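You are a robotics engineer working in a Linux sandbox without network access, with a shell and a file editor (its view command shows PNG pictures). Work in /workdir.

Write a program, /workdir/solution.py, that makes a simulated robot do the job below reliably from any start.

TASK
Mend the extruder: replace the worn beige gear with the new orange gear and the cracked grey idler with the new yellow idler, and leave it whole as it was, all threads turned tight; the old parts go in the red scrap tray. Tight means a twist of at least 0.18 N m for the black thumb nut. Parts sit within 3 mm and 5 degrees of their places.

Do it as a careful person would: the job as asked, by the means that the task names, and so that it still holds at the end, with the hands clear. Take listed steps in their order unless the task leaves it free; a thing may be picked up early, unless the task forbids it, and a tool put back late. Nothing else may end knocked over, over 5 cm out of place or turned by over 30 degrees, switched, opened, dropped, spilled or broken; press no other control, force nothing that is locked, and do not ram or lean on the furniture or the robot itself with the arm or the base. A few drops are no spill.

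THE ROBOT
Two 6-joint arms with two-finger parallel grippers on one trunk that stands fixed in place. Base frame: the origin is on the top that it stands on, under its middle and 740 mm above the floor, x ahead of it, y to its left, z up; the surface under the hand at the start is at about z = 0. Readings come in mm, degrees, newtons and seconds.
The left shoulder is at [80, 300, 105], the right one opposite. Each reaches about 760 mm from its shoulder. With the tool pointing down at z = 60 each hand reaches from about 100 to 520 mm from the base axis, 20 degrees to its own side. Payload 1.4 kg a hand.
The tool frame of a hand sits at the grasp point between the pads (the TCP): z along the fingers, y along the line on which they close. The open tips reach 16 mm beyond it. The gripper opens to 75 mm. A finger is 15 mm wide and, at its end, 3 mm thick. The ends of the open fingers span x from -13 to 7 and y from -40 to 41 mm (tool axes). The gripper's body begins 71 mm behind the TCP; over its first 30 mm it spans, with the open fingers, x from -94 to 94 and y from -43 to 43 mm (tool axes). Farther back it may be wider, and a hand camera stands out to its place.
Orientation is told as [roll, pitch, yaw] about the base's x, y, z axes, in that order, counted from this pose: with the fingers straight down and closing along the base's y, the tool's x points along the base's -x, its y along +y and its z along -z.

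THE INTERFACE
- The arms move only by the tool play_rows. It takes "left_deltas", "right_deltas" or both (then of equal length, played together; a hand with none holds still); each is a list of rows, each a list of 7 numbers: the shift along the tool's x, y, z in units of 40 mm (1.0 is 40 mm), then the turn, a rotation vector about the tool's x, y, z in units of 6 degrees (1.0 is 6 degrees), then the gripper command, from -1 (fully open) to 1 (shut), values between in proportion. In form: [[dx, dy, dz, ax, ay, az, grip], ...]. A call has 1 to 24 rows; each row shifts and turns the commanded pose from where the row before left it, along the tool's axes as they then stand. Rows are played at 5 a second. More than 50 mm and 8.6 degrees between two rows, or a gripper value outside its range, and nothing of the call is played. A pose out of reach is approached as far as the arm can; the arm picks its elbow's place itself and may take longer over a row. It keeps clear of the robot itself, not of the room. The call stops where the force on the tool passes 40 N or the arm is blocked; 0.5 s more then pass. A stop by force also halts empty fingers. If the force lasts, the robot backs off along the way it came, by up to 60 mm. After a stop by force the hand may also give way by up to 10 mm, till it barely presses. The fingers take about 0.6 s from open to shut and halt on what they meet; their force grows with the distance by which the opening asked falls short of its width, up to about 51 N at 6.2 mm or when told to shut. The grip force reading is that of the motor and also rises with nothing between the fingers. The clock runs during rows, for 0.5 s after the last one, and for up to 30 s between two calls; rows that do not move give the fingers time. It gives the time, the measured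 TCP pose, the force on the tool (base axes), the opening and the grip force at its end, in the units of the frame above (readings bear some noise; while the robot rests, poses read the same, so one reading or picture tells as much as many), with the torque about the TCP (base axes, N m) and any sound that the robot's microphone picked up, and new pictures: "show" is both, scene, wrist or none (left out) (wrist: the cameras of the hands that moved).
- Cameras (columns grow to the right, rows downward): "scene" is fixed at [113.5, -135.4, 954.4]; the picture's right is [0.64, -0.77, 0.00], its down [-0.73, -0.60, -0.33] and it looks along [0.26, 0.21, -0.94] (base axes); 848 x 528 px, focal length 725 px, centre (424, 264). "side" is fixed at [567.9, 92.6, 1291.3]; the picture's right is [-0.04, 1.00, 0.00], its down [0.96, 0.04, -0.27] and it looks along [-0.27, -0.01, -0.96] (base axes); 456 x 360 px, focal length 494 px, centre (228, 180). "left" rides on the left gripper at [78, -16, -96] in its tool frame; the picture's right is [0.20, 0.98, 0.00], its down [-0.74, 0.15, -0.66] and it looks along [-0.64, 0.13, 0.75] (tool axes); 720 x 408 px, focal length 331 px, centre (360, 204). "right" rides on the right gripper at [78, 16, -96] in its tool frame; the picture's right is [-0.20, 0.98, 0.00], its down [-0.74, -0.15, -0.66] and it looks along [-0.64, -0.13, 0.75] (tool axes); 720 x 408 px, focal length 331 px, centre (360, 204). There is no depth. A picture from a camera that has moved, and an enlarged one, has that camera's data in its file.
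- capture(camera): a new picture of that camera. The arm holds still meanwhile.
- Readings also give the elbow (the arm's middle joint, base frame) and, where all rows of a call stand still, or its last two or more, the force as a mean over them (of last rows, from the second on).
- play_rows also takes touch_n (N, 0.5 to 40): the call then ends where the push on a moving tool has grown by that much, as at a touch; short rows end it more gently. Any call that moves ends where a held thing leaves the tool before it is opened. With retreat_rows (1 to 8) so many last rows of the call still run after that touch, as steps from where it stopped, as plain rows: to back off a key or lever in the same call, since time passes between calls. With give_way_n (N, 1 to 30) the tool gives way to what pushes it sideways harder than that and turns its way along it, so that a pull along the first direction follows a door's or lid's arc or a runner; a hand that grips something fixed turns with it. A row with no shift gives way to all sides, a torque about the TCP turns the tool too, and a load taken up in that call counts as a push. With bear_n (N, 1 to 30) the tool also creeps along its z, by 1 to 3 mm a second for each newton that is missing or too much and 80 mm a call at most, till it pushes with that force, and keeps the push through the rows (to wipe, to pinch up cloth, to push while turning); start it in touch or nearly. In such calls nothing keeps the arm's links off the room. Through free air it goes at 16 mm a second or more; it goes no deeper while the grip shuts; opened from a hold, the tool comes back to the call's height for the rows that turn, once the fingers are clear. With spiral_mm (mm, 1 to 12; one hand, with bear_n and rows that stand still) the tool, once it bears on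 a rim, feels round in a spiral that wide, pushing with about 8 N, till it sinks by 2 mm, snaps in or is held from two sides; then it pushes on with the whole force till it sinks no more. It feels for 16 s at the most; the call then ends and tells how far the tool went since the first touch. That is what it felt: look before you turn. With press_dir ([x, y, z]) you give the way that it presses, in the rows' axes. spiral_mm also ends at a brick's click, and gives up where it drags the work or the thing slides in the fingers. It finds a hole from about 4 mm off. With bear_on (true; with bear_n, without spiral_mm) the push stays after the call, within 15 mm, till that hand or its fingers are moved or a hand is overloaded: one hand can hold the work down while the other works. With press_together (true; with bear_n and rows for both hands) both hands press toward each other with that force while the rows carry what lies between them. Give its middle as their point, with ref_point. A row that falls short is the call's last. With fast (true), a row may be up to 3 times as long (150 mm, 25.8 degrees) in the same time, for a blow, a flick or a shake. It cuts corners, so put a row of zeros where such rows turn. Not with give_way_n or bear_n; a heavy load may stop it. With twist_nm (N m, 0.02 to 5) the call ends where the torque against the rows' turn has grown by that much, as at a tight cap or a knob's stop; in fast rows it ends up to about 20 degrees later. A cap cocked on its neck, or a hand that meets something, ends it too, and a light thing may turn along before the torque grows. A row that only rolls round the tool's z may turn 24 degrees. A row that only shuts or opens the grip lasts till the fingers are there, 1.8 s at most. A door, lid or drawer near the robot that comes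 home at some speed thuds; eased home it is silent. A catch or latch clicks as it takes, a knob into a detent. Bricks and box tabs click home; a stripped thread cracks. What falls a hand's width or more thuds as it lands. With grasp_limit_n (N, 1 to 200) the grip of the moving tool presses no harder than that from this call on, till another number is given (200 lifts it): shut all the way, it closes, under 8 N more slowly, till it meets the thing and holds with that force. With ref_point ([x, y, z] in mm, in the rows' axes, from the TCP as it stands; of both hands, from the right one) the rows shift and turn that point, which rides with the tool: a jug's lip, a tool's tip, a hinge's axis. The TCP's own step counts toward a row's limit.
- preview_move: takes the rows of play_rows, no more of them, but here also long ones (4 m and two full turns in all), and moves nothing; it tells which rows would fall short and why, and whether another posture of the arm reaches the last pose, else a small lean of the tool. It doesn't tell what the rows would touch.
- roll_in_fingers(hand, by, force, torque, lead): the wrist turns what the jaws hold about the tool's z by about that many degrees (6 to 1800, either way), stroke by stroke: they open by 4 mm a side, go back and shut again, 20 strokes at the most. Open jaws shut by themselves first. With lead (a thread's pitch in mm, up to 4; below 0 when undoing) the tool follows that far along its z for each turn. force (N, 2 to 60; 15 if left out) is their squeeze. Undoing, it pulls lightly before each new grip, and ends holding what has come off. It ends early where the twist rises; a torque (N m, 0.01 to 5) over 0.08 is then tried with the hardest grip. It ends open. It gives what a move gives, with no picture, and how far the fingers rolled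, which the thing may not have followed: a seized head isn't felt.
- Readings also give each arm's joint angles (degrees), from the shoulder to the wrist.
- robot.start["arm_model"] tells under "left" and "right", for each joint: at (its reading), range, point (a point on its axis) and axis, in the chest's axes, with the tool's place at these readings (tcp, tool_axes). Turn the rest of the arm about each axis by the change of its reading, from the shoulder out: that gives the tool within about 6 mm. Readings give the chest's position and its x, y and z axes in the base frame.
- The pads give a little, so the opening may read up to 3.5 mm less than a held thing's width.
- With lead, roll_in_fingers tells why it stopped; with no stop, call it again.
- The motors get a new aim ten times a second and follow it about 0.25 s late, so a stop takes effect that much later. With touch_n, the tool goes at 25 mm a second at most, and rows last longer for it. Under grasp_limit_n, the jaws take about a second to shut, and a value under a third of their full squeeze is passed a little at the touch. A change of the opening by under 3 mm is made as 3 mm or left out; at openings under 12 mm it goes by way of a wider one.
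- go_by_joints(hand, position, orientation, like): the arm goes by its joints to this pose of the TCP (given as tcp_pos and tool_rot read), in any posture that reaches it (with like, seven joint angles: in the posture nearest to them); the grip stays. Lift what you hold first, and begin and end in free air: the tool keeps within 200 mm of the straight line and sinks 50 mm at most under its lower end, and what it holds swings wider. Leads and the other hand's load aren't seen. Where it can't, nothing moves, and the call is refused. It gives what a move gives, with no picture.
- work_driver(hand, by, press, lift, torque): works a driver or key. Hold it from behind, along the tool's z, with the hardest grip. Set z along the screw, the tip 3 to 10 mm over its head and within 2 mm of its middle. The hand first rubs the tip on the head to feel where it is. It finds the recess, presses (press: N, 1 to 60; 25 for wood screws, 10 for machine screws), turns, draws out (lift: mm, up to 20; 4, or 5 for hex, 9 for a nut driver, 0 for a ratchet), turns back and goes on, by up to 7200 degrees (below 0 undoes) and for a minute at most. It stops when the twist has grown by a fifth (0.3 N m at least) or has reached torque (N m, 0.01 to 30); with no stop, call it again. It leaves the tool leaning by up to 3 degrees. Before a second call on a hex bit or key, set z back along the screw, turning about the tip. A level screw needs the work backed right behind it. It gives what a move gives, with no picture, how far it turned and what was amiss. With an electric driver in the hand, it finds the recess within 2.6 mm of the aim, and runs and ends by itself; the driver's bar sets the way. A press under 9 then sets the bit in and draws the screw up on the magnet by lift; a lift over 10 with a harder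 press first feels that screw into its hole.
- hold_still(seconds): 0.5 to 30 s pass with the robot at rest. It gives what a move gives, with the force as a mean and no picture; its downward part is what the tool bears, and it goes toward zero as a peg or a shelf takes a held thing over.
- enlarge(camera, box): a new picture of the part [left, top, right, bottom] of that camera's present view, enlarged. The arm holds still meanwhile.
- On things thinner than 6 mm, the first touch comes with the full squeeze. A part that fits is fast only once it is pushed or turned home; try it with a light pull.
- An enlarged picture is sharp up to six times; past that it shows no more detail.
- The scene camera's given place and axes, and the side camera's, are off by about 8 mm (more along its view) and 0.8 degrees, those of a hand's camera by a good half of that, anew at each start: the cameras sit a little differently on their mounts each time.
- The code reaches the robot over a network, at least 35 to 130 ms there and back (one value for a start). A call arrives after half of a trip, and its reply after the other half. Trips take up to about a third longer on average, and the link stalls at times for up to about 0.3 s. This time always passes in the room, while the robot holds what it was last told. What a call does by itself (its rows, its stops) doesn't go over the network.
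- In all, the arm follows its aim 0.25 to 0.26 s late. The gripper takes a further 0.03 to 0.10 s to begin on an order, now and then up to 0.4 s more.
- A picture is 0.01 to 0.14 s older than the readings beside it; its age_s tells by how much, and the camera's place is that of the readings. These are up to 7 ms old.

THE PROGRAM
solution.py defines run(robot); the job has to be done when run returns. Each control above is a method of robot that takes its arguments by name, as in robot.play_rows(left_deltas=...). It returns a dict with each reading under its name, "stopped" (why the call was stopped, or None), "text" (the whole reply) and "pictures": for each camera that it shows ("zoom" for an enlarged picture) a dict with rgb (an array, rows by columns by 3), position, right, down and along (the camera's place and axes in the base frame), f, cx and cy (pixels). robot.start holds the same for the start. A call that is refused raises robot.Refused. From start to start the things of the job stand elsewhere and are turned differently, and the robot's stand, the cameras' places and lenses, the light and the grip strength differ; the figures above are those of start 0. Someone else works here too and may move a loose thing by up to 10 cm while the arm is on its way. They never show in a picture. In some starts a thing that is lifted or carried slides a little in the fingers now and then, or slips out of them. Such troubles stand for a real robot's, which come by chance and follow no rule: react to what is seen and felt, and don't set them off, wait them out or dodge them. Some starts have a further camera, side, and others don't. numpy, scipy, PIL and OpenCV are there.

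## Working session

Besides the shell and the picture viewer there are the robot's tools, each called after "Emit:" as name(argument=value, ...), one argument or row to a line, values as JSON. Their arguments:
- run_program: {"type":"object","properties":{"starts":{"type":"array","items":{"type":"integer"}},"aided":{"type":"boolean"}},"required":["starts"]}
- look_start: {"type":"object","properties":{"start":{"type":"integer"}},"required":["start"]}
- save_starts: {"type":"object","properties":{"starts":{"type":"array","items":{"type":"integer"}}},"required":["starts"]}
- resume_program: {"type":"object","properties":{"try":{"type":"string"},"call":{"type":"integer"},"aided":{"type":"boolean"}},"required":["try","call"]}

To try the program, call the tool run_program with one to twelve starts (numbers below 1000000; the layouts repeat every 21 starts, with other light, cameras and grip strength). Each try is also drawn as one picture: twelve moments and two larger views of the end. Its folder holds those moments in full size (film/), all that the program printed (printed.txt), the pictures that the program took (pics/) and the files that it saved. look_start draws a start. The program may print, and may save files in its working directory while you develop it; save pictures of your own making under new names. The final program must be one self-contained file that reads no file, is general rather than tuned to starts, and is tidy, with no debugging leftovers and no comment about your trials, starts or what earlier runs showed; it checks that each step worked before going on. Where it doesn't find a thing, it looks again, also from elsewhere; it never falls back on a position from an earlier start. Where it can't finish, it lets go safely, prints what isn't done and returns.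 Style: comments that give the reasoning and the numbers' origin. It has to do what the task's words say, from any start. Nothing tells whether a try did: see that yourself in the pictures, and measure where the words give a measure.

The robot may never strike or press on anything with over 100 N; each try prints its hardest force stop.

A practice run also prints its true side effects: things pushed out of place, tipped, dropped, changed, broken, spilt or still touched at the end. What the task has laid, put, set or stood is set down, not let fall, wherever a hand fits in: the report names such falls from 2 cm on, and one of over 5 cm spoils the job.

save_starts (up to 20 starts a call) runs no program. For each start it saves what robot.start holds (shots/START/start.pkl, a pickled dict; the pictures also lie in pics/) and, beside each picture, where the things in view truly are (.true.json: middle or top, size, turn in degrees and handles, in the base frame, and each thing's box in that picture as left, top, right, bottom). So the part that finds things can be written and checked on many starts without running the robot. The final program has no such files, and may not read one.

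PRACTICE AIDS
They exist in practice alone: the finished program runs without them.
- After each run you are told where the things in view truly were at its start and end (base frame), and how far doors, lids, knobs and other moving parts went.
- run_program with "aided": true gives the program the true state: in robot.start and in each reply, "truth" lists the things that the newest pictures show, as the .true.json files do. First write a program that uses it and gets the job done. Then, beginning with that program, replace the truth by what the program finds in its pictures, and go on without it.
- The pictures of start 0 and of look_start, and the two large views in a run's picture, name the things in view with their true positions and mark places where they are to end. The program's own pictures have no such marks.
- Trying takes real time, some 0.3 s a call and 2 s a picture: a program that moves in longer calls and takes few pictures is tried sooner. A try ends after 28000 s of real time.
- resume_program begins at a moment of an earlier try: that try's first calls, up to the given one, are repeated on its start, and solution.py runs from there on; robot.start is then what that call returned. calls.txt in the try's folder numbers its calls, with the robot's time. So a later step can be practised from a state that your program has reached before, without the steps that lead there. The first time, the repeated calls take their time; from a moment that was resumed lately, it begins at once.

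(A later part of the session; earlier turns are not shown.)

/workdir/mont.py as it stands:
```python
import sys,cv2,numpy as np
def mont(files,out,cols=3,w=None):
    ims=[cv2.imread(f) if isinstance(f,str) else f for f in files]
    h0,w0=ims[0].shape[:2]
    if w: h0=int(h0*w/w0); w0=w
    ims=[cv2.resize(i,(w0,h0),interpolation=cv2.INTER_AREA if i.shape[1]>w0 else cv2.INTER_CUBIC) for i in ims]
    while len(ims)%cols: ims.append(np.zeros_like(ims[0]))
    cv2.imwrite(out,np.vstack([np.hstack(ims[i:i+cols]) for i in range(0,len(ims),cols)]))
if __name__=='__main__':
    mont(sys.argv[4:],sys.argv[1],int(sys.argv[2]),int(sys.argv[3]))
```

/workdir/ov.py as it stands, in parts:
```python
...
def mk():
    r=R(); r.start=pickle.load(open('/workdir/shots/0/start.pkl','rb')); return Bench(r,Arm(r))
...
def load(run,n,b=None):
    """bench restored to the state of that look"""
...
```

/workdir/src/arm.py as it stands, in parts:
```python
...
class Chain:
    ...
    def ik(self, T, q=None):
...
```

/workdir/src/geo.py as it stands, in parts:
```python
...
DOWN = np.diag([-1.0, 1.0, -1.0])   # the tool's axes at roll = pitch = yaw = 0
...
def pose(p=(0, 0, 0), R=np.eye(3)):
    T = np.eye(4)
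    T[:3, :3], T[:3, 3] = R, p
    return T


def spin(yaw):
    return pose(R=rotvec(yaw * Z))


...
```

Emit:
run_program(
  starts=[0],
  aided=true,
)

```text
start 0: the program ran to its end; ended at 349 s after 144 calls; force stops 0; side effects: none; picture: runs/009_start0/film.png
truly, at the start (base frame, mm): orange gear middle [329.0, 250.0, 24.0], turned 66.0 degrees; yellow idler middle [376.0, 65.0, 6.0], turned 178.0 degrees; extruder cover middle [280.0, 70.0, 84.0], turned -90.0 degrees; black thumb nut middle [280.0, 80.0, 94.0], turned -90.0 degrees; worn beige gear middle [280.0, 80.0, 67.0], turned -90.0 degrees; cracked grey idler middle [280.0, 105.0, 73.0], turned -90.0 degrees; red scrap tray top [295.0, -78.0, 4.0], turned -90.0 degrees; stepper driver middle [340.0, -228.0, 18.0], turned -90.0 degrees; fan bridge middle [425.0, -380.0, 23.0], turned -90.0 degrees; bridge rest middle [425.0, -380.0, 6.0], turned -90.0 degrees; stepper driver middle [290.0, -228.0, 18.0], turned -90.0 degrees; spares board middle [291.0, 244.0, 11.0], turned -95.0 degrees; stepper driver middle [340.0, -176.0, 18.0], turned -90.0 degrees; driver holder middle [290.0, -202.0, 6.0], turned -90.0 degrees; stepper driver middle [290.0, -176.0, 18.0], turned -90.0 degrees; controller leaflet middle [579.0, -380.0, 133.0], turned -90.0 degrees
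truly, at the end (base frame, mm): orange gear middle [329.0, 250.0, 24.0], turned 66.0 degrees; yellow idler middle [376.0, 65.0, 6.0], turned 178.0 degrees; extruder cover middle [279.0, 70.0, 84.0], turned -91.0 degrees; black thumb nut middle [280.0, 80.0, 99.0], turned 83.0 degrees; worn beige gear middle [280.0, 80.0, 67.0], turned -90.0 degrees; cracked grey idler middle [280.0, 105.0, 73.0], turned -90.0 degrees; red scrap tray top [295.0, -78.0, 4.0], turned -90.0 degrees; stepper driver middle [340.0, -228.0, 18.0], turned -90.0 degrees; fan bridge middle [425.0, -380.0, 23.0], turned -90.0 degrees; bridge rest middle [425.0, -380.0, 6.0], turned -90.0 degrees; stepper driver middle [290.0, -228.0, 18.0], turned -90.0 degrees; stepper driver middle [340.0, -176.0, 18.0], turned -90.0 degrees; driver holder middle [290.0, -202.0, 6.0], turned -90.0 degrees; stepper driver middle [290.0, -176.0, 18.0], turned -90.0 degrees; red scrap tray middle [295.0, -78.0, 12.0], turned -90.0 degrees; controller leaflet middle [579.0, -380.0, 133.0], turned -90.0 degrees
truly, parts that move: motor pinion turns from 0 (shut) to 360 (open) degrees: 0 at the start, 0 to 0 on the way, 0 at the end
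Not done: the arm was stopped
```

```bash
cd /workdir && R=$(ls -d runs/* | tail -1); sed -n '/sight new idler/,$p' $R/log.txt | grep -v -e '^LOOK' -e '  play .* None $' -e learn -e 'fit .* extruder' | cut -c1-220 | head -150
```

```text
sight new idler 0.70 [383.22  67.34  -0.87] (np.float64(-90.798019977143), np.float64(2.0610357087365796))
  gripped 24.80 [-1.49  0.04 -2.94 -0.32  0.11 -0.09]
  stroke [-0.72 -0.28 -2.71  0.32 -0.43 -0.19] [0.18, 0.15, -0.08]
  pull 0 94.46 94.67 [-0.4, -0.2, -1.7] 24.80
  TRUTH [([280.0, 80.0, 95.0], 90.0)]
  fit 13 thumb nut q 0.88 n 194 match 0.99 area 2561 [ 0.22 -0.04  0.07 -0.02  0.   -0.  ]
  nut up 0.07
  stroke [ 0.93  1.18 -0.05  0.11  0.36 -0.08] [0.08, 0.0, 0.07]
  gripped 24.80 [1.14 0.13 0.04 0.42 0.36 0.12]
  stroke [ 1.7  -0.35  0.73 -0.37  0.63  0.91] [-0.26, -0.27, -0.05]
  pull 1 91.09 91.50 [0.7, -1.3, -5.2] 24.80
  TRUTH [([280.0, 80.0, 95.0], -90.0)]
  fit 14 thumb nut q 0.83 n 192 match 1.00 area 2810 [ 0.44 -0.14  1.08 -0.02  0.   -0.  ]
  nut up 1.15
  stroke [-1.56  0.15 -0.24  0.35 -0.35 -0.  ] [0.02, 0.04, 0.05]
  gripped 24.80 [-1.56  0.15 -0.24  0.35 -0.35  0.2 ]
  stroke [-1.16 -0.34  0.55 -0.16  0.36  0.19] [-0.3, -0.06, -0.1]
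  pull 2 92.35 92.75 [-3.5, 0.8, -7.5] 24.80
  TRUTH [([280.0, 80.0, 96.0], 90.0)]
  fit 15 thumb nut q 0.85 n 192 match 0.99 area 2879 [ 0.44 -0.13  0.54 -0.03  0.   -0.  ]
  nut up 1.68
  stroke [ 0.47  0.36 -2.58  0.27 -0.28 -0.23] [0.05, 0.01, 0.04]
  gripped 24.80 [ 0.47  0.22 -2.48  0.37 -0.28 -0.03]
  stroke [ 0.2  -0.33 -1.87 -0.2   0.79  0.56] [-0.21, -0.11, -0.09]
  pull 3 95.31 95.71 [-3.7, 0.0, -7.1] 24.80
  TRUTH [([280.0, 80.0, 96.0], -91.0)]
  fit 16 thumb nut q 0.85 n 192 match 0.99 area 2746 [ 0.47 -0.16  0.4  -0.02  0.   -0.  ]
  nut up 2.08
  stroke [-0.61  0.32 -2.72  0.68 -0.38 -0.34] [0.01, 0.06, 0.06]
  gripped 24.80 [-0.75  0.32 -2.72  0.69 -0.38 -0.24]
  stroke [-0.68 -0.46 -2.12 -0.52  0.8   0.55] [-0.42, -0.22, -0.03]
  pull 4 95.96 95.97 [-3.8, 1.7, -8.3] 24.80
  TRUTH [([280.0, 80.0, 97.0], 88.0)]
  fit 17 thumb nut q 0.86 n 192 match 0.99 area 2785 [ 0.61 -0.07  0.38 -0.02  0.01 -0.  ]
  nut up 2.47
  stroke [ 1.07  0.3  -4.62  0.81 -0.39 -0.05] [0.01, 0.05, 0.03]
  gripped 24.80 [ 1.01  0.23 -4.52  0.71 -0.4   0.25]
  stroke [ 0.42 -0.41 -4.   -0.45  1.32  0.93] [-0.44, -0.31, -0.07]
  pull 5 98.23 98.63 [-3.0, 0.4, -6.8] 24.80
  TRUTH [([280.0, 80.0, 97.0], -93.0)]
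  fit 18 thumb nut q 0.86 n 192 match 0.99 area 2691 [ 0.59 -0.28  0.4  -0.01  0.   -0.  ]
  nut up 2.87
  stroke [ 2.38  1.07 -5.3   0.74 -0.49 -0.19] [0.02, 0.02, 0.01]
  gripped 24.80 [ 1.97  0.24 -5.12  0.54 -0.29  0.11]
  stroke [ 1.6  -0.33 -4.55 -0.7   1.81  0.81] [-0.47, -0.28, -0.05]
  pull 6 99.18 99.58 [-1.1, -0.2, -8.3] 24.80
  TRUTH [([280.0, 80.0, 98.0], 86.0)]
  fit 19 thumb nut q 0.88 n 192 match 0.99 area 2655 [ 0.58 -0.17  0.69 -0.02  0.01 -0.  ]
  nut up 3.57
  stroke [ 2.91  0.02 -5.59  0.85 -0.4  -0.4 ] [0.02, 0.07, 0.02]
  gripped 24.80 [ 2.91  0.29 -5.58  0.76 -0.5  -0.11]
  stroke [ 1.85 -0.5  -5.23 -0.81  1.83  0.79] [-0.47, -0.25, -0.1]
  pull 7 100.55 100.76 [-3.8, -0.3, -6.4] 24.80
  TRUTH [([280.0, 80.0, 98.0], -95.0)]
  fit 20 thumb nut q 0.84 n 192 match 1.00 area 2604 [ 0.61 -0.16  0.37 -0.01  0.01 -0.  ]
  nut up 3.94
  stroke [ 4.36  0.2  -7.34  0.88 -0.5  -0.22] [0.0, 0.02, 0.07]
  gripped 24.80 [ 4.37  0.21 -6.94  0.89 -0.5   0.18]
  stroke [ 3.13 -0.61 -6.73 -0.77  2.63  1.16] [-0.39, -0.21, -0.07]
  pull 8 102.43 102.94 [-3.8, -0.4, -7.3] 24.50
  play 5 [-0.17  1.84 -2.78  2.85 -2.76 -1.71] [-0.1, -0.4, 0.2] 39.40 None left hand out of reach, approached as far as the arm can: row 1 (row 1: the arm can't take that pose from this posture; short by 0.0 mm and 3.0 
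```

```bash
cd /workdir && R=$(ls -d runs/* | tail -1); sed -n '/sight new idler/,$p' $R/log.txt | grep -e play -e pull -e gripped -e stroke | cut -c1-400 | sed -n '1,48p;$p'; python3 -c "
import pickle;s=pickle.load(open('shots/0/start.pkl','rb'));print(s['arm_model']['left']['range'])"
```

```text
  play 5 [-0.46 -0.14 -1.07  0.83 -0.37 -0.43] [1.1, -1.3, 2.4] 40.10 None 
  play 3 [-0.53 -0.52  0.95 -0.61 -0.43 -0.4 ] [-1.3, 3.5, -3.6] 40.10 None 
  play 4 [-0.34  1.29 -0.55 -0.03  0.13  0.76] [2.6, -2.8, 0.6] 40.10 None 
  play 1 [-0.35  1.28 -0.53 -0.03  0.13  0.55] [4.2, -3.2, 1.1] 40.10 None 
  play 10 [-0.3  -0.19 -0.4   0.25 -0.36 -0.38] [3.1, -2.1, 3.3] 40.10 None 
  play 10 [-0.69 -0.34 -0.45  0.4  -0.61 -0.6 ] [2.3, -2.3, 2.8] 40.10 None 
  play 21 [-0.22 -0.55 -0.93  0.5  -0.37 -0.16] [1.5, 0.1, 2.3] 40.10 None 
  play 5 [-0.25 -0.57 -0.81  0.7  -0.41 -0.1 ] [1.6, -1.2, 4.2] 24.80 None 
  gripped 24.80 [-1.49  0.04 -2.94 -0.32  0.11 -0.09]
  play 47 [  8.37   9.1  -11.62   2.52   0.2  -81.39] [0.4, 0.6, 1.8] 24.80 None 
  play 47 [ 0.45  0.36 -0.76  0.65  0.37 -0.29] [4.2, -4.6, 4.6] 24.80 None 
  stroke [-0.72 -0.28 -2.71  0.32 -0.43 -0.19] [0.18, 0.15, -0.08]
  play 6 [ 0.44  0.51  1.29 -1.36  0.4  -0.11] [-0.4, -0.2, -1.7] 24.80 None 
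  pull 0 94.46 94.67 [-0.4, -0.2, -1.7] 24.80
  play 4 [ 0.42  0.32 -0.73  0.64  0.37 -0.12] [3.1, -3.5, 2.5] 24.80 None 
  play 5 [ 0.53  0.4  -0.8   0.73  0.39 -0.21] [0.2, 0.4, 0.0] 39.80 None 
  play 62 [-10.9    8.8  -11.6    2.87   0.48 101.74] [-3.7, 4.5, -2.6] 39.80 None 
  play 62 [-2.55  6.87 -7.85  1.75  0.34 37.89] [4.4, -4.7, 2.3] 39.80 None 
  play 62 [-0.64  1.08 -0.87  0.57  0.33  0.61] [4.9, -4.5, 2.0] 39.80 None 
  stroke [ 0.93  1.18 -0.05  0.11  0.36 -0.08] [0.08, 0.0, 0.07]
  play 5 [-0.67  1.09 -0.86  0.85  0.3   0.37] [4.0, -4.0, 1.0] 24.80 None 
  gripped 24.80 [1.14 0.13 0.04 0.42 0.36 0.12]
  play 47 [  8.21   9.49 -11.24   2.89  -0.15 -81.54] [-0.9, -0.2, -1.4] 24.80 None 
  play 47 [ 0.41  1.29 -0.89  0.68 -0.58 -1.44] [2.7, -4.5, 1.7] 24.80 None 
  stroke [ 1.7  -0.35  0.73 -0.37  0.63  0.91] [-0.26, -0.27, -0.05]
  play 6 [ 0.37  1.29  1.29 -1.25 -0.53 -0.49] [0.7, -1.3, -5.2] 24.80 None 
  pull 1 91.09 91.50 [0.7, -1.3, -5.2] 24.80
  play 4 [ 0.41  0.99 -0.6   0.62 -0.48  0.06] [4.1, -5.2, 2.1] 24.80 None 
  play 5 [ 0.42  1.09 -0.66  0.71 -0.66 -0.03] [-0.2, -0.6, 0.5] 39.80 None 
  play 62 [-11.15   8.73 -11.91   3.54  -0.36 101.62] [-4.9, 5.7, -4.0] 39.80 None 
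  play 62 [-2.87  7.05 -8.13  2.3  -0.38 37.88] [4.0, -5.6, 1.7] 39.80 None 
  play 62 [-0.56  1.03 -0.98  0.86 -0.4   0.61] [3.6, -4.5, 2.3] 39.80 None 
  stroke [-1.56  0.15 -0.24  0.35 -0.35 -0.  ] [0.02, 0.04, 0.05]
  play 5 [-0.55  1.   -0.94  0.86 -0.4   0.41] [4.6, -4.3, 2.4] 24.80 None 
  gripped 24.80 [-1.56  0.15 -0.24  0.35 -0.35  0.2 ]
  play 47 [  8.08   9.68 -11.6    2.58  -0.38 -81.65] [0.4, 0.4, -1.3] 24.80 None 
  play 47 [ 0.01  1.04 -0.68  0.48 -0.34 -1.12] [4.3, -3.3, 1.7] 24.80 None 
  stroke [-1.16 -0.34  0.55 -0.16  0.36  0.19] [-0.3, -0.06, -0.1]
  play 6 [ 0.04  1.18  1.33 -1.3  -0.27 -0.69] [-3.5, 0.8, -7.5] 24.80 None 
  pull 2 92.35 92.75 [-3.5, 0.8, -7.5] 24.80
  play 4 [ 0.05  1.01 -0.65  0.56 -0.32 -0.67] [4.9, -3.2, 1.8] 24.80 None 
  play 5 [ 0.12  1.01 -0.58  0.49 -0.32 -0.71] [0.0, -0.5, 0.0] 39.80 None 
  play 62 [-11.19   8.57 -11.93   3.57  -0.23 101.6 ] [-4.4, 5.4, -2.5] 39.80 None 
  play 62 [-3.16  7.2  -8.78  2.63 -0.34 37.32] [5.5, -4.8, 2.8] 39.80 None 
  play 62 [-0.89  0.96 -1.42  1.3  -0.32  0.5 ] [4.8, -3.2, 1.7] 39.80 None 
  stroke [ 0.47  0.36 -2.58  0.27 -0.28 -0.23] [0.05, 0.01, 0.04]
  play 5 [-0.89  1.   -1.43  1.39 -0.33  0.3 ] [4.2, -3.8, 1.0] 24.80 None 
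  gripped 24.80 [ 0.47  0.22 -2.48  0.37 -0.28 -0.03]
  play 5 [-0.17  1.84 -2.78  2.85 -2.76 -1.71] [-0.1, -0.4, 0.2] 39.40 None left hand out of reach, approached as far as the arm can: row 1 (row 1: the arm can't take that pose from this posture; short by 0.0 mm and 3.0 degrees)
[[-148.0, 173.0], [-88.0, 118.0], [0.0, 0.0], [2.0, 175.0], [-88.0, 88.0], [2.0, 178.0], [-118.0, 118.0]]
```

```bash
cd /workdir && cat > t3.py <<'EOF'
from ov import *
b=mk(); ch=b.arm.chain
for x,y in ((280,80),(280,130),(280,330),(230,80),(230,130),(230,330)):
    br=np.degrees(np.arctan2(y-300,x-60))
    for z in (107,140):
        o=[]
        for w in (-100,-60,0,60,100):
            q=ch.ik(pose((x,y,z))@spin(br-w)@pose(R=DOWN)); o.append(q[[1,2,3]].round().astype(int))
        print(x,y,z,*o)
b,l=load('009',14); print(l.q)
EOF
python3 t3.py; sed -n 40,60p runs/009_start0/calls.txt | head -5; ls runs/009_start0 | head -30 | tr '\n' ' '
```

```text
280 80 107 [  8 101  72] [14 93 73] [18 87 74] [14 93 73] [  8 101  72]
280 80 140 [ 8 93 79] [14 85 81] [19 80 82] [14 85 81] [ 8 93 79]
280 130 107 [  1 108  71] [  7 102  72] [11 97 72] [  7 102  72] [  1 108  71]
280 130 140 [  0 101  79] [ 7 94 79] [11 89 80] [ 7 94 79] [  0 101  79]
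280 330 107 [-12 119  73] [ -5 114  72] [ -1 110  71] [ -5 114  72] [-12 119  73]
280 330 140 [-12 112  80] [ -5 106  79] [ -1 103  79] [ -5 106  79] [-12 112  80]
230 80 107 [  1 108  71] [  7 102  72] [11 97 72] [  7 102  72] [  1 108  71]
230 80 140 [  0 101  79] [ 7 94 79] [11 89 80] [ 7 94 79] [  0 101  79]
230 130 107 [ -8 116  72] [ -1 110  71] [  3 106  71] [ -1 110  71] [ -8 116  72]
230 130 140 [ -8 108  79] [ -1 103  79] [ 3 98 79] [ -2 103  79] [ -8 108  79]
230 330 107 [-23 127  76] [-16 123  74] [-12 119  73] [-16 123  74] [-23 127  76]
230 330 140 [-22 119  83] [-16 115  81] [-12 112  80] [-16 115  81] [-22 119  83]
[36.67  9.57 98.66 71.87 88.   81.27]
40 69.0 s play_rows
41 69.0 s capture
42 73.9 s play_rows
43 75.7 s play_rows
44 81.1 s play_rows
calls.txt film film.png fits003.pkl fits004.pkl fits005.pkl fits006.pkl fits007.pkl fits008.pkl fits009.pkl fits010.pkl fits011.pkl fits012.pkl fits013.pkl fits014.pkl fits015.pkl fits016.pkl fits017.pkl fits018.pkl fits019.pkl fits020.pkl log.txt look001.pkl look002.pkl look003.pkl look004.pkl look005.pkl look006.pkl look007.pkl look008.pkl 
```

```bash
cd /workdir && R=$(ls -d runs/* | tail -1); sed -n '/sight new idler/,$p' $R/log.txt | grep -e play | cut -c1-75 | sed -n '38,200p' | awk '{printf "%s", $0; printf (NR%2? " || " : "\n")}'; python3 - <<'EOF'
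import pickle
for n in range(13,21):
    d=pickle.load(open(f'/workdir/runs/009_start0/look{n:03d}.pkl','rb')); print(d['q'].round(1),d['error'].round(2))
EOF
```

```text
  play 6 [ 0.09  1.21  0.82 -0.72 -0.69 -0.82] [-3.7, 0.0, -7.1] 24.80 None ||   play 4 [ 0.08  1.14 -1.3   1.27 -0.72 -0.73] [3.9, -4.6, 1.6] 24.80 None 
  play 5 [ 0.11  1.15 -1.27  1.27 -0.92 -0.79] [-0.5, -0.9, 0.5] 39.80 None ||   play 62 [-11.34   8.96 -12.68   4.09  -0.49 101.38] [-4.2, 5.7, -3.2] 39.
  play 62 [-3.26  7.07 -8.94  2.99 -0.42 37.63] [5.9, -3.9, 1.8] 39.80 None ||   play 62 [-0.78  1.37 -1.94  1.82 -0.47  0.72] [4.1, -4.7, 2.9] 39.80 None
  play 5 [-0.75  1.36 -1.93  1.82 -0.47  0.65] [4.2, -5.3, 1.9] 24.80 None  ||   play 47 [  7.85   9.67 -12.11   3.25  -0.72 -81.74] [-1.2, 0.7, -4.4] 24.
  play 47 [-0.1   1.46 -1.71  1.51 -0.71 -1.59] [3.0, -2.7, 0.9] 24.80 None ||   play 6 [-0.13  1.58  0.43 -0.37 -0.65 -1.13] [-3.8, 1.7, -8.3] 24.80 None
  play 4 [-0.12  1.46 -1.66  1.54 -0.7  -1.12] [4.3, -3.4, 1.7] 24.80 None  ||   play 5 [-0.04  1.57 -1.72  1.61 -0.78 -1.14] [-0.9, -0.3, -0.6] 39.80 Non
  play 62 [-11.42   8.89 -12.8    4.41  -0.44 101.51] [-4.4, 5.0, -3.0] 39. ||   play 62 [-3.32  7.31 -9.12  3.37 -0.42 37.48] [5.9, -4.6, 2.2] 39.80 None
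  play 62 [-1.09  1.36 -2.37  2.37 -0.5   0.12] [4.3, -4.6, 2.6] 39.80 None ||   play 5 [-1.07  1.22 -2.17  2.24 -0.49 -0.16] [4.2, -5.5, 1.9] 24.80 None 
  play 47 [  7.73   9.94 -12.8    4.19  -0.83 -81.85] [0.9, -2.9, -0.7] 24. ||   play 47 [-0.17  1.48 -2.06  1.86 -1.24 -2.05] [2.9, -3.5, 1.4] 24.80 None
  play 6 [-0.22  1.58  0.03  0.06 -1.27 -1.61] [-3.0, 0.4, -6.8] 24.80 None ||   play 4 [-0.15  1.3  -1.87  1.79 -1.14 -1.13] [5.1, -5.0, 2.0] 24.80 None 
  play 5 [-0.12  1.4  -1.9   1.88 -1.42 -1.2 ] [-0.6, -0.4, -0.7] 39.80 Non ||   play 62 [-11.67   9.05 -13.28   4.86  -0.47 101.09] [-4.2, 5.8, -3.3] 39.
  play 62 [-3.26  7.5  -9.83  3.85 -0.49 37.37] [4.6, -4.6, 2.1] 39.80 None ||   play 62 [-1.39  1.44 -2.63  2.48 -0.58 -0.05] [5.2, -5.4, 3.1] 39.80 None
  play 5 [-1.18  1.07 -2.11  2.17 -0.36 -0.13] [5.0, -4.2, 1.5] 24.80 None  ||   play 47 [  7.79  10.15 -13.12   4.72  -0.81 -81.86] [-0.5, -2.0, 0.4] 24.
  play 47 [-0.19  1.7  -2.34  2.24 -1.69 -1.95] [2.9, -3.0, 0.6] 24.80 None ||   play 6 [-0.29  1.77 -0.22  0.43 -1.72 -1.37] [-1.1, -0.2, -8.3] 24.80 Non
  play 4 [-0.21  1.73 -2.35  2.38 -1.66 -1.18] [1.8, -4.7, 0.2] 24.80 None  ||   play 5 [ 0.    1.79 -2.41  2.41 -1.85 -1.27] [0.1, -0.2, -0.4] 39.80 None
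  play 62 [-11.71   9.06 -13.48   5.07  -0.48 101.07] [-5.6, 5.8, -4.0] 39. ||   play 62 [-3.5   7.06 -9.54  3.74 -0.51 37.36] [4.4, -3.9, 1.8] 39.80 None
  play 62 [-1.43  1.35 -2.56  2.63 -0.51  0.13] [4.0, -4.5, 2.3] 39.80 None ||   play 5 [-1.48  1.26 -2.48  2.53 -0.59 -0.22] [4.6, -5.7, 1.2] 24.80 None 
  play 47 [  7.64   9.9  -12.9    4.77  -1.03 -81.79] [-4.5, 0.2, -5.1] 24. ||   play 47 [-0.14  1.82 -2.64  2.53 -1.68 -1.89] [2.2, -4.6, 0.5] 24.80 None
  play 6 [-0.17  1.9  -0.51  0.67 -1.62 -1.33] [-3.8, -0.3, -6.4] 24.80 Non ||   play 4 [-0.18  1.8  -2.63  2.61 -1.67 -1.22] [2.8, -5.7, 0.8] 24.80 None 
  play 5 [-0.08  1.89 -2.59  2.63 -1.95 -1.34] [-0.5, -0.4, -0.3] 39.80 Non ||   play 62 [-11.94   9.09 -13.78   5.36  -0.48 100.85] [-5.4, 5.2, -3.3] 39.
  play 62 [-3.81  7.34 -9.93  4.23 -0.56 37.05] [4.6, -5.8, 3.2] 39.80 None ||   play 62 [-1.75  1.33 -2.95  3.06 -0.6  -0.37] [4.0, -4.4, 1.9] 39.80 None
  play 5 [-1.74  1.27 -2.8   2.97 -0.6  -0.76] [4.7, -4.9, 2.0] 24.80 None  ||   play 47 [  7.53  10.18 -13.52   5.63  -1.22 -81.88] [-4.4, -0.3, -4.3] 24
  play 47 [-0.32  1.94 -2.97  2.83 -2.48 -2.44] [2.9, -4.7, 0.7] 24.80 None ||   play 6 [-0.32  1.99 -0.86  1.02 -2.41 -1.77] [-3.8, -0.4, -7.3] 24.50 Non
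  play 4 [-0.32  1.84 -2.87  2.87 -2.47 -1.55] [4.1, -6.2, 1.7] 24.50 None  ||   play 5 [-0.17  1.84 -2.78  2.85 -2.76 -1.71] [-0.1, -0.4, 0.2] 39.40 None
[36.8  8.9 98.5 71.9 89.1 81.1] [ 0.04 -0.09 -0.36  0.87  1.07  0.91  0.47  0.03]
[36.7  9.6 98.7 71.9 88.  81.3] [ 0.04 -0.09 -0.37  0.9   1.11  0.96  0.49  0.03]
[36.4  9.4 98.5 71.9 88.4 80.6] [ 0.04 -0.08 -0.4   0.93  1.1   0.98  0.51  0.03]
[36.4  9.5 97.8 72.8 87.8 80.5] [ 0.03 -0.06 -0.43  0.97  1.09  1.    0.53  0.03]
[36.2  9.9 97.2 73.2 87.9 80.1] [ 0.03 -0.06 -0.45  1.    1.08  1.02  0.54  0.03]
[36.1  9.7 97.  73.5 87.3 80. ] [ 0.03 -0.06 -0.46  1.01  1.07  1.03  0.55  0.03]
[36.3 10.1 96.4 74.1 86.9 79.9] [ 0.03 -0.05 -0.48  1.05  1.08  1.08  0.57  0.03]
[36.2 10.2 96.1 74.5 86.8 79.9] [ 0.03 -0.05 -0.49  1.07  1.07  1.08  0.59  0.03]
```

```bash
cd /workdir && wc -l src/*.py && cat src/head.py src/geo.py src/shapes.py src/see.py
```

```text
  204 src/arm.py
  234 src/bench.py
   19 src/dbg.py
   66 src/geo.py
    6 src/head.py
  425 src/job.py
   59 src/parts.py
  186 src/see.py
  123 src/shapes.py
 1322 total
"""Mends the extruder with the left arm and its hand camera.

The thumb nut and the cover come off and are laid aside, the old idler and gear go in the scrap tray,
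the new ones go on, and the cover and the nut go back. The arm's readings are some degrees off, so
each grasp and each fit is lined up by what the camera shows of the fingers, the part and its place.
"""
import cv2
import numpy as np
from scipy.spatial.transform import Rotation

# ------------------------------------------------------------------------------------------------
# Poses: 4 x 4 matrices, in mm and degrees throughout
# ------------------------------------------------------------------------------------------------

X, Y, Z = np.eye(3)
DOWN = np.diag([-1.0, 1.0, -1.0])   # the tool's axes at roll = pitch = yaw = 0


def rotvec(v):
    return cv2.Rodrigues(np.radians(np.asarray(v, float)))[0]


def turn_of(T):
    return Rotation.from_matrix(T[:3, :3]).as_rotvec(degrees=True)


def pose(p=(0, 0, 0), R=np.eye(3)):
    T = np.eye(4)
    T[:3, :3], T[:3, 3] = R, p
    return T


def spin(yaw):
    return pose(R=rotvec(yaw * Z))


def inv(T):
    return pose(-T[:3, :3].T @ T[:3, 3], T[:3, :3].T)


def apply(T, p):
    return np.asarray(p, float) @ T[:3, :3].T + T[:3, 3]


def unit(v):
    return v / np.maximum(np.linalg.norm(v, axis=-1, keepdims=True), 1e-9)


def nudged(T, x, pivot=np.zeros(3)):
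    """T shifted by x[:3] and turned by x[3:] about the pivot, all in T's own axes."""
    return T @ pose(pivot + x[:3], rotvec(x[3:])) @ pose(-pivot)


def nudge_between(A, B, pivot=np.zeros(3)):
    D = inv(A) @ B
    return np.r_[apply(D, pivot) - pivot, turn_of(D)]


def raised(T, height):
    return pose(height * Z) @ T


def tilt_of(T):
    return np.degrees(np.arccos(np.clip(T[2, 2], -1, 1)))


def yaw_of(T):
    return np.degrees(np.arctan2(T[1, 0] - T[0, 1], T[0, 0] + T[1, 1]))


def levelled(T):
    return pose(T[:3, 3]) @ spin(yaw_of(T))
from geo import *  # DEV


# ------------------------------------------------------------------------------------------------
# Shapes: things are built of convex solids, which tell what they hide and where their edges are
# ------------------------------------------------------------------------------------------------

METAL, MAT, WOOD, TEAL, ORANGE, YELLOW, RED, BEIGE, BLACK, GREY, WHITE = range(11)


class Solid:
    """Bounding planes, and edge samples as (point, direction, one face's normal, the other's)."""

    def __init__(self, colour, normals, offsets, edges, bevel=0.0, weight=1.0, barrel=None):
        self.colour, self.bevel, self.weight, self.barrel = colour, bevel, weight, barrel
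        self.normals, self.offsets = np.array(normals, float), np.array(offsets, float)
        self.edges = np.concatenate(edges)


def line(p, q, face, other, step, trim):
    length = max(np.linalg.norm(q - p) - 2 * trim, 0.0)
    n = int(round(length / step))
    along = (np.arange(n)[:, None] + 0.5) / max(n, 1) - 0.5
    rest = [np.tile(v, (n, 1)) for v in (unit(q - p), face, other)]
    return np.stack([(p + q) / 2 + along * length * unit(q - p)] + rest, axis=1)


def prism(colour, low, high, bevel=0.0, weight=1.0, step=2.5, ends=True, sides=True):
    """The solid between two level outlines with the same number of corners."""
    low, high = np.array(low, float), np.array(high, float)
    middle, n = (low.mean(0) + high.mean(0)) / 2, len(low)
    walls = unit(np.cross(np.roll(low, -1, 0) - low, high - low))
    walls *= np.sign((walls * (low - middle)).sum(1))[:, None]
    edges = [np.zeros((0, 4, 3))]
    for k in range(n):
        if sides:
            edges.append(line(low[k], high[k], walls[k - 1], walls[k], step, bevel))
        if ends:
            edges.append(line(low[k], low[(k + 1) % n], walls[k], -Z, step, bevel))
            edges.append(line(high[k], high[(k + 1) % n], walls[k], Z, step, bevel))
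    offsets = np.r_[(walls * low).sum(1), high[0, 2], -low[0, 2]]
    return Solid(colour, np.r_[walls, [Z, -Z]], offsets, edges, bevel, weight)


def oblong(x, y, z):
    return [(x[0], y[0], z), (x[1], y[0], z), (x[1], y[1], z), (x[0], y[1], z)]


def box(colour, x, y, z, bevel=0.0, weight=1.0, step=2.5):
    return prism(colour, oblong(x, y, z[0]), oblong(x, y, z[1]), bevel, weight, step)


def ring(x, y, r, z, n, face):
    a = (np.arange(n) + 0.5) * 2 * np.pi / n
    out = np.c_[np.cos(a), np.sin(a), 0 * a]
    return np.stack([[x, y, z] + r * out, np.cross(Z, out), np.tile(face * Z, (n, 1)), out], axis=1)


def cylinder(colour, x, y, r, z, bevel=0.0, weight=1.0):
    n, out = int(np.clip(4 * r, 14, 60)), ring(0, 0, 1, 0, 16, 1)[:, 0]
    return Solid(colour, np.r_[out, [Z, -Z]], np.r_[out[:, :2] @ [x, y] + r, z[1], -z[0]],
                 [ring(x, y, r, z[1], n, 1), ring(x, y, r, z[0], n, -1)], bevel, weight,
                 (x, y, r, z[0] + bevel, z[1] - bevel))


def hole(x, y, r, z, weight=1.0):
    """The upper rim of a hole. Its two planes enclose nothing, so it hides nothing."""
    rim = ring(x, y, r, z, 16, 1)
    rim[:, 3] = 0.02 * rim[:, 3] - Z
    return Solid(METAL, [Z, -Z], [-9, -9], [rim], weight=weight)


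class Shape:
    """Solids gathered into arrays. Each piece is (solids, where their origin lies)."""

    def __init__(self, *pieces):
        placed = [(s, np.array(at, float)) for solids, at in pieces for s in solids]
        self.colour, self.bevel, self.weight = (
            np.array([getattr(s, name) for s, _ in placed]) for name in ('colour', 'bevel', 'weight'))
        self.normals = np.concatenate([s.normals for s, _ in placed])
        self.offsets = np.concatenate([s.offsets + s.normals @ at for s, at in placed])
        self.starts = np.cumsum([0] + [len(s.offsets) for s, _ in placed[:-1]])
        self.edges = np.concatenate([s.edges + np.outer([1, 0, 0, 0], at) for s, at in placed])
        self.owner = np.concatenate([np.full(len(s.edges), k) for k, (s, _) in enumerate(placed)])
        self.barrels = [(k, s.barrel + np.r_[at[:2], 0, at[2], at[2]])
                        for k, (s, at) in enumerate(placed) if s.barrel]
        self.points = self.edges[:, 0]
        self.middle = (self.points.min(0) + self.points.max(0)) / 2

    def depths(self, T, rays, grow=0.0):
        """For each ray from the camera and each solid, the depth at which it enters (or inf)."""
        rate = (rays @ T[:3, :3] @ self.normals.T + 1e-9).astype(np.float32)
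        t = (self.offsets + grow - self.normals @ inv(T)[:3, 3]).astype(np.float32) / rate
        enter = np.maximum.reduceat(np.where(rate < 0, t, 0), self.starts, axis=1)
        leave = np.minimum.reduceat(np.where(rate > 0, t, np.inf), self.starts, axis=1)
        return np.where(enter < leave, enter, np.inf)

    def distance(self, points):
        """How far points lie outside the shape, at the least; negative inside."""
        beyond = points @ self.normals.T - self.offsets
        return np.maximum.reduceat(beyond, self.starts, axis=1).min(axis=1)

    def outline(self, eye):
        """The edges that face the eye: points, outward directions, is it a silhouette, solid."""
        p, along, a, b = self.edges.transpose(1, 0, 2)
        bevel = self.bevel[self.owner, None]
        p = p - bevel * (a + b)
        ray = unit(p - eye)
        sees_a, sees_b = (ray * a).sum(1) < 0, (ray * b).sum(1) < 0
        out = unit(np.cross(along, ray))
        out *= np.where((out * (a + b)).sum(1) < 0, -1, 1)[:, None]
        rim = sees_a != sees_b
        p = p + bevel * np.where(rim[:, None], out, unit(a + b))
        rows = [np.c_[p, out, rim, self.owner][sees_a | sees_b]]
        for k, (x, y, r, z0, z1) in self.barrels:
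            to, z = eye[:2] - [x, y], np.arange(z0 + 1.5, z1 - 1, 2.0)
            half = np.arccos(min(1.0, r / np.hypot(*to)))
            for angle in np.arctan2(to[1], to[0]) + np.array([half, -half]):
                out = np.tile([np.cos(angle), np.sin(angle), 0], (len(z), 1))
                rows.append(np.c_[out[:, :2] * r + [x, y], z, out, z * 0 + 1, z * 0 + k])
        rows = np.concatenate(rows)
        rows = rows[self.weight[rows[:, 7].astype(int)] > 0]
        return rows[:, :3], rows[:, 3:6], rows[:, 6] > 0, rows[:, 7].astype(int)
from shapes import *  # DEV


# ------------------------------------------------------------------------------------------------
# Seeing: colours in a picture, and fitting a shape's edges to it
# ------------------------------------------------------------------------------------------------

MAT_COLOUR = np.array([0.74, 1.0, 1.32])   # the blue mat under neutral light; it sets the white balance


def hue_saturation(rgb):
    hsv = cv2.cvtColor(np.ascontiguousarray(rgb, np.float32), cv2.COLOR_RGB2HSV)
    return hsv[..., 0], hsv[..., 1], hsv[..., 2]


def colours_of(rgb, white):
    """A colour class for each pixel of a picture that is scaled so that the mat's green is 1."""
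    h, s, v = hue_saturation(rgb)
    r, g, b = rgb.transpose(2, 0, 1)
    rules = [(ORANGE, (h > 11) & (h < 34) & (r > 1.45 * g) & (s > 0.52) & (v > 0.45)),
             (YELLOW, (h > 33) & (h < 75) & (g > 1.9 * b) & (v > 0.45)),
             (RED, ((h <= 11) | (h > 340)) & (s > 0.35) & (v > 0.55)),
             (MAT, (h > 201) & (h < 228) & (s > 0.28) & (v > 0.7)),
             (TEAL, (h > 145) & (h < 200) & (s > 0.13) & (v > 0.3)),
             (BLACK, v < 0.6),
             (WOOD, (h > 25) & (h < 60) & (s > 0.38)),
             (BEIGE, (h > 20) & (h < 65) & (s > 0.17)),
             (WHITE, v > white)]
    return np.select([mask for _, mask in rules], [c for c, _ in rules], GREY).astype(np.uint8)


class View:
    """A picture of the hand's camera. `mat` is the mat's colour as last seen, in case none shows."""

    def __init__(self, picture, mat):
        self.rgb = np.asarray(picture['rgb']).astype(np.float32)
        self.f, self.centre = float(picture['f']), np.array([picture['cx'], picture['cy']]) - 0.5
        self.size = np.array(self.rgb.shape[1::-1])
        smooth = cv2.GaussianBlur(self.rgb, (0, 0), 0.8)
        h, s, v = hue_saturation(smooth)
        blue = (h > 198) & (h < 235) & (s > 0.33) & (v > 50)
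        self.mat = np.median(smooth[blue], axis=0) if blue.mean() > 0.06 else mat
        self.colours = colours_of(smooth * MAT_COLOUR / self.mat, min(1.5, 235 / self.mat[1]))

    def project(self, p):
        return self.centre + self.f * p[..., :2] / np.maximum(p[..., 2:], 1.0)

    def rays(self, uv):
        uv = np.asarray(uv, float)
        return np.concatenate([(uv - self.centre) / self.f, np.ones(uv.shape[:-1] + (1,))], axis=-1)

    def holds(self, uv, margin=0):
        return ((uv >= margin) & (uv <= self.size - 1 - margin)).all(axis=-1)

    def colour_at(self, uv):
        u, v = np.moveaxis(np.clip(np.round(uv), 0, self.size - 1).astype(int), -1, 0)
        return self.colours[v, u]


def first_hit(scene, rays, grow=0.0):
    """Depth and colour of what each ray meets first in the scene: [(shape, pose in the camera)]."""
    depth, colour = np.full(len(rays), np.inf), np.full(len(rays), -1)
    for shape, T in scene:
        d = shape.depths(T, rays, grow)
        nearer = d.min(1) < depth
        depth[nearer], colour[nearer] = d.min(1)[nearer], shape.colour[d.argmin(1)][nearer]
    return depth, colour


def visible_edges(view, shape, T, others):
    """The shape's edge samples that the view shows, with their pixels, normals and backgrounds."""
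    p, out, rim, owner = shape.outline(inv(T)[:3, 3])
    seen = apply(T, p)
    keep = view.holds(view.project(seen), 4) & (seen[:, 2] > 20)
    p, out, rim, owner, seen = (a[keep] for a in (p, out, rim, owner, seen))
    own = shape.depths(T, seen / seen[:, 2:], -0.3)
    own[np.arange(len(p)), owner] = np.inf
    # Other things count as 1 mm larger, so that their edges are not taken for this one's.
    keep = np.minimum(own.min(1), first_hit(others, seen / seen[:, 2:], 1.0)[0] + 3) > seen[:, 2] - 0.5
    p, out, rim, owner, seen = (a[keep] for a in (p, out, rim, owner, seen))
    uv = view.project(seen)
    normal = unit(view.project(seen + 0.1 * out @ T[:3, :3].T) - uv)
    behind = first_hit([(shape, T)] + list(others), view.rays(uv + 3 * normal))[1]
    return p, uv, normal, rim, owner, behind


def edge_candidates(view, uv, normal, colour, contrasts, reach):
    """The four likeliest edges along each normal: their offsets in pixels and scores up to 1."""
    s = np.arange(-reach - 3, reach + 4)
    across = uv[:, None] + s[:, None] * normal[:, None]
    along = normal[:, None, ::-1] * [-1, 1]
    profile = sum(cv2.remap(view.rgb, (across + k * along).astype(np.float32), None, cv2.INTER_LINEAR,
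                            borderMode=cv2.BORDER_REPLICATE) for k in (-2, -1, 0, 1, 2)) / 5
    slope = np.linalg.norm(profile[:, 3:-1] - profile[:, 1:-3], axis=2)
    before, here, after = slope[:, :-2], slope[:, 1:-1], slope[:, 2:]
    offset = s[3:-3] + np.clip(0.5 * (before - after) / np.minimum(before - 2 * here + after, -1e-6), -0.5, 0.5)
    # Strength by ratios, so that exposure doesn't matter; a change of tint counts more than one of shade.
    log = np.log(profile + 10)
    change = log[:, 5:-1] - log[:, 1:-5]
    shade = change.mean(2)
    strength = np.sqrt(0.5 * shade ** 2 + 3 * ((change - shade[..., None]) ** 2).sum(2))
    score = np.clip((strength - 0.03) / 0.17, 0, 1) * ((here >= before) & (here > after))
    # A coloured solid must show its colour inside the edge, and lose it outside if the background differs.
    own = (view.colour_at(across) == colour[:, None]) * 0.5
    inside, outside = own[:, :-6] + own[:, 1:-5], own[:, 5:-1] + own[:, 6:]
    vivid = np.isin(colour, (TEAL, ORANGE, YELLOW, RED))
    score[vivid] *= 0.1 + 0.9 * inside[vivid]
    score[vivid & contrasts] *= 1 - 0.9 * outside[vivid & contrasts]
    dark = (colour == BLACK) & contrasts
    score[dark] *= np.where(shade[dark] > 0, 1, 0.2)
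    best = np.argsort(-score * np.exp(-0.5 * (offset / reach) ** 2), axis=1)[:, :4]
    return np.take_along_axis(offset, best, 1), np.take_along_axis(score, best, 1)


class Fit:
    """The pose of a shape that best explains the edges in some views from one place of the camera.

    sights: [(view, shape, other things that may hide it)]; guess: its pose in the camera's axes;
    spread: the guess's standard deviations along and about the shape's axes, turning about pivot.
    Gives pose, quality (the share of its outline that the views bear out), the number of outline
    samples in view, and information (the inverse covariance, by the views alone).
    """

    def __init__(self, sights, guess, spread, pivot=None):
        self.guess, self.spread = guess, np.array(spread, float)
        self.pivot = sights[0][1].middle if pivot is None else pivot
        self.pose, self.quality, self.samples, self.information = guess, 0.0, 0, np.zeros((6, 6))
        view, shape, _ = sights[0]
        doubt = self.spread[:2].max() + np.radians(self.spread[3:].max()) * 15
        reach = int(np.clip(2.5 * doubt * view.f / max(apply(guess, shape.middle)[2], 50), 6, 45))
        if self.improve(sights[:1], reach, 32):
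            for reach, tries in ((8, 8), (4, 1), (3, 1)):
                self.improve(sights, reach, tries)

    def measure(self, view, shape, others, reach):
        p, uv, normal, rim, owner, behind = visible_edges(view, shape, self.pose, others)
        if not len(p):
            return np.zeros((0, 6)), np.zeros((0, 4)), np.zeros((0, 4)), np.zeros(0)
        colour = shape.colour[owner]
        contrasts = rim & (behind != colour)
        offset, score = edge_candidates(view, uv, normal, colour, contrasts, reach)
        seen = apply(self.pose, p)
        pull = np.c_[normal, -(normal * seen[:, :2]).sum(1) / seen[:, 2]] * view.f / seen[:, 2:]
        pull = pull @ self.pose[:3, :3]
        weight = shape.weight[owner] * np.where(contrasts, 1, np.where(rim, 0.5, 0.25))
        return np.c_[pull, np.radians(np.cross(p - self.pivot, pull))], offset, score, weight

    def improve(self, sights, reach, tries):
        """Anneals several starting poses toward the edges within reach, and keeps the best."""
        J, offset, score, weight = (np.concatenate(a) for a in zip(*(self.measure(*s, reach) for s in sights)))
        if len(J) < 12:
            return False
        prior, home = np.diag(self.spread ** -2), nudge_between(self.pose, self.guess, self.pivot)
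        scatter = np.linalg.inv(prior + J.T @ J / len(J) * (4 / reach) ** 2)
        x = np.random.default_rng(0).multivariate_normal(np.zeros(6), 2 * scatter, tries)
        x[0] = 0
        squares = (J[:, :, None] * J[:, None]).reshape(-1, 36)
        for sigma in np.geomspace(reach / 3, max(0.8, reach / 16), 8):
            near = score * np.exp(-0.5 * ((offset - (x @ J.T)[..., None]) / sigma) ** 2)
            total = near.sum(2)
            # Neighbouring samples share their errors, so each counts as twice as noisy as it looks.
            w = weight * total / (total + 0.15) / (2 * sigma) ** 2
            information = (w @ squares).reshape(-1, 6, 6)
            pulled = (w * (near * offset).sum(2) / (total + 1e-9)) @ J + prior @ home
            x = np.linalg.solve(information + prior, pulled[..., None])[..., 0]
        merit = 0.3 * np.log1p(total / 0.3) @ weight - 0.5 * (((x - home) / self.spread) ** 2).sum(1)
        best = merit.argmax()
        close = np.abs(offset - (J @ x[best])[:, None]) < 1.5
        self.quality = (score * close).max(1) @ weight / weight.sum()
        self.pose, self.samples = nudged(self.pose, x[best], self.pivot), len(J)
        self.information = information[best]
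        return True


def colour_match(view, shape, T, colour, others):
    """Share of the shape's visible area of this colour that has it in the view, and that area in px."""
    uv = view.project(apply(T, shape.points))
    low, high = np.maximum(uv.min(0), 0), np.minimum(uv.max(0), view.size - 1)
    if (high - low).min() < 4:
        return 0.0, 0.0
    grid = np.stack(np.meshgrid(*np.linspace(low, high, 28).T), -1).reshape(-1, 2)
    depth, expected = first_hit([(shape, T)], view.rays(grid), -0.5)
    grid = grid[(expected == colour) & (depth < first_hit(others, view.rays(grid), 0.5)[0])]
    if len(grid) < 8:
        return 0.0, 0.0
    return (view.colour_at(grid) == colour).mean(), len(grid) * np.prod(high - low) / 27 ** 2
```

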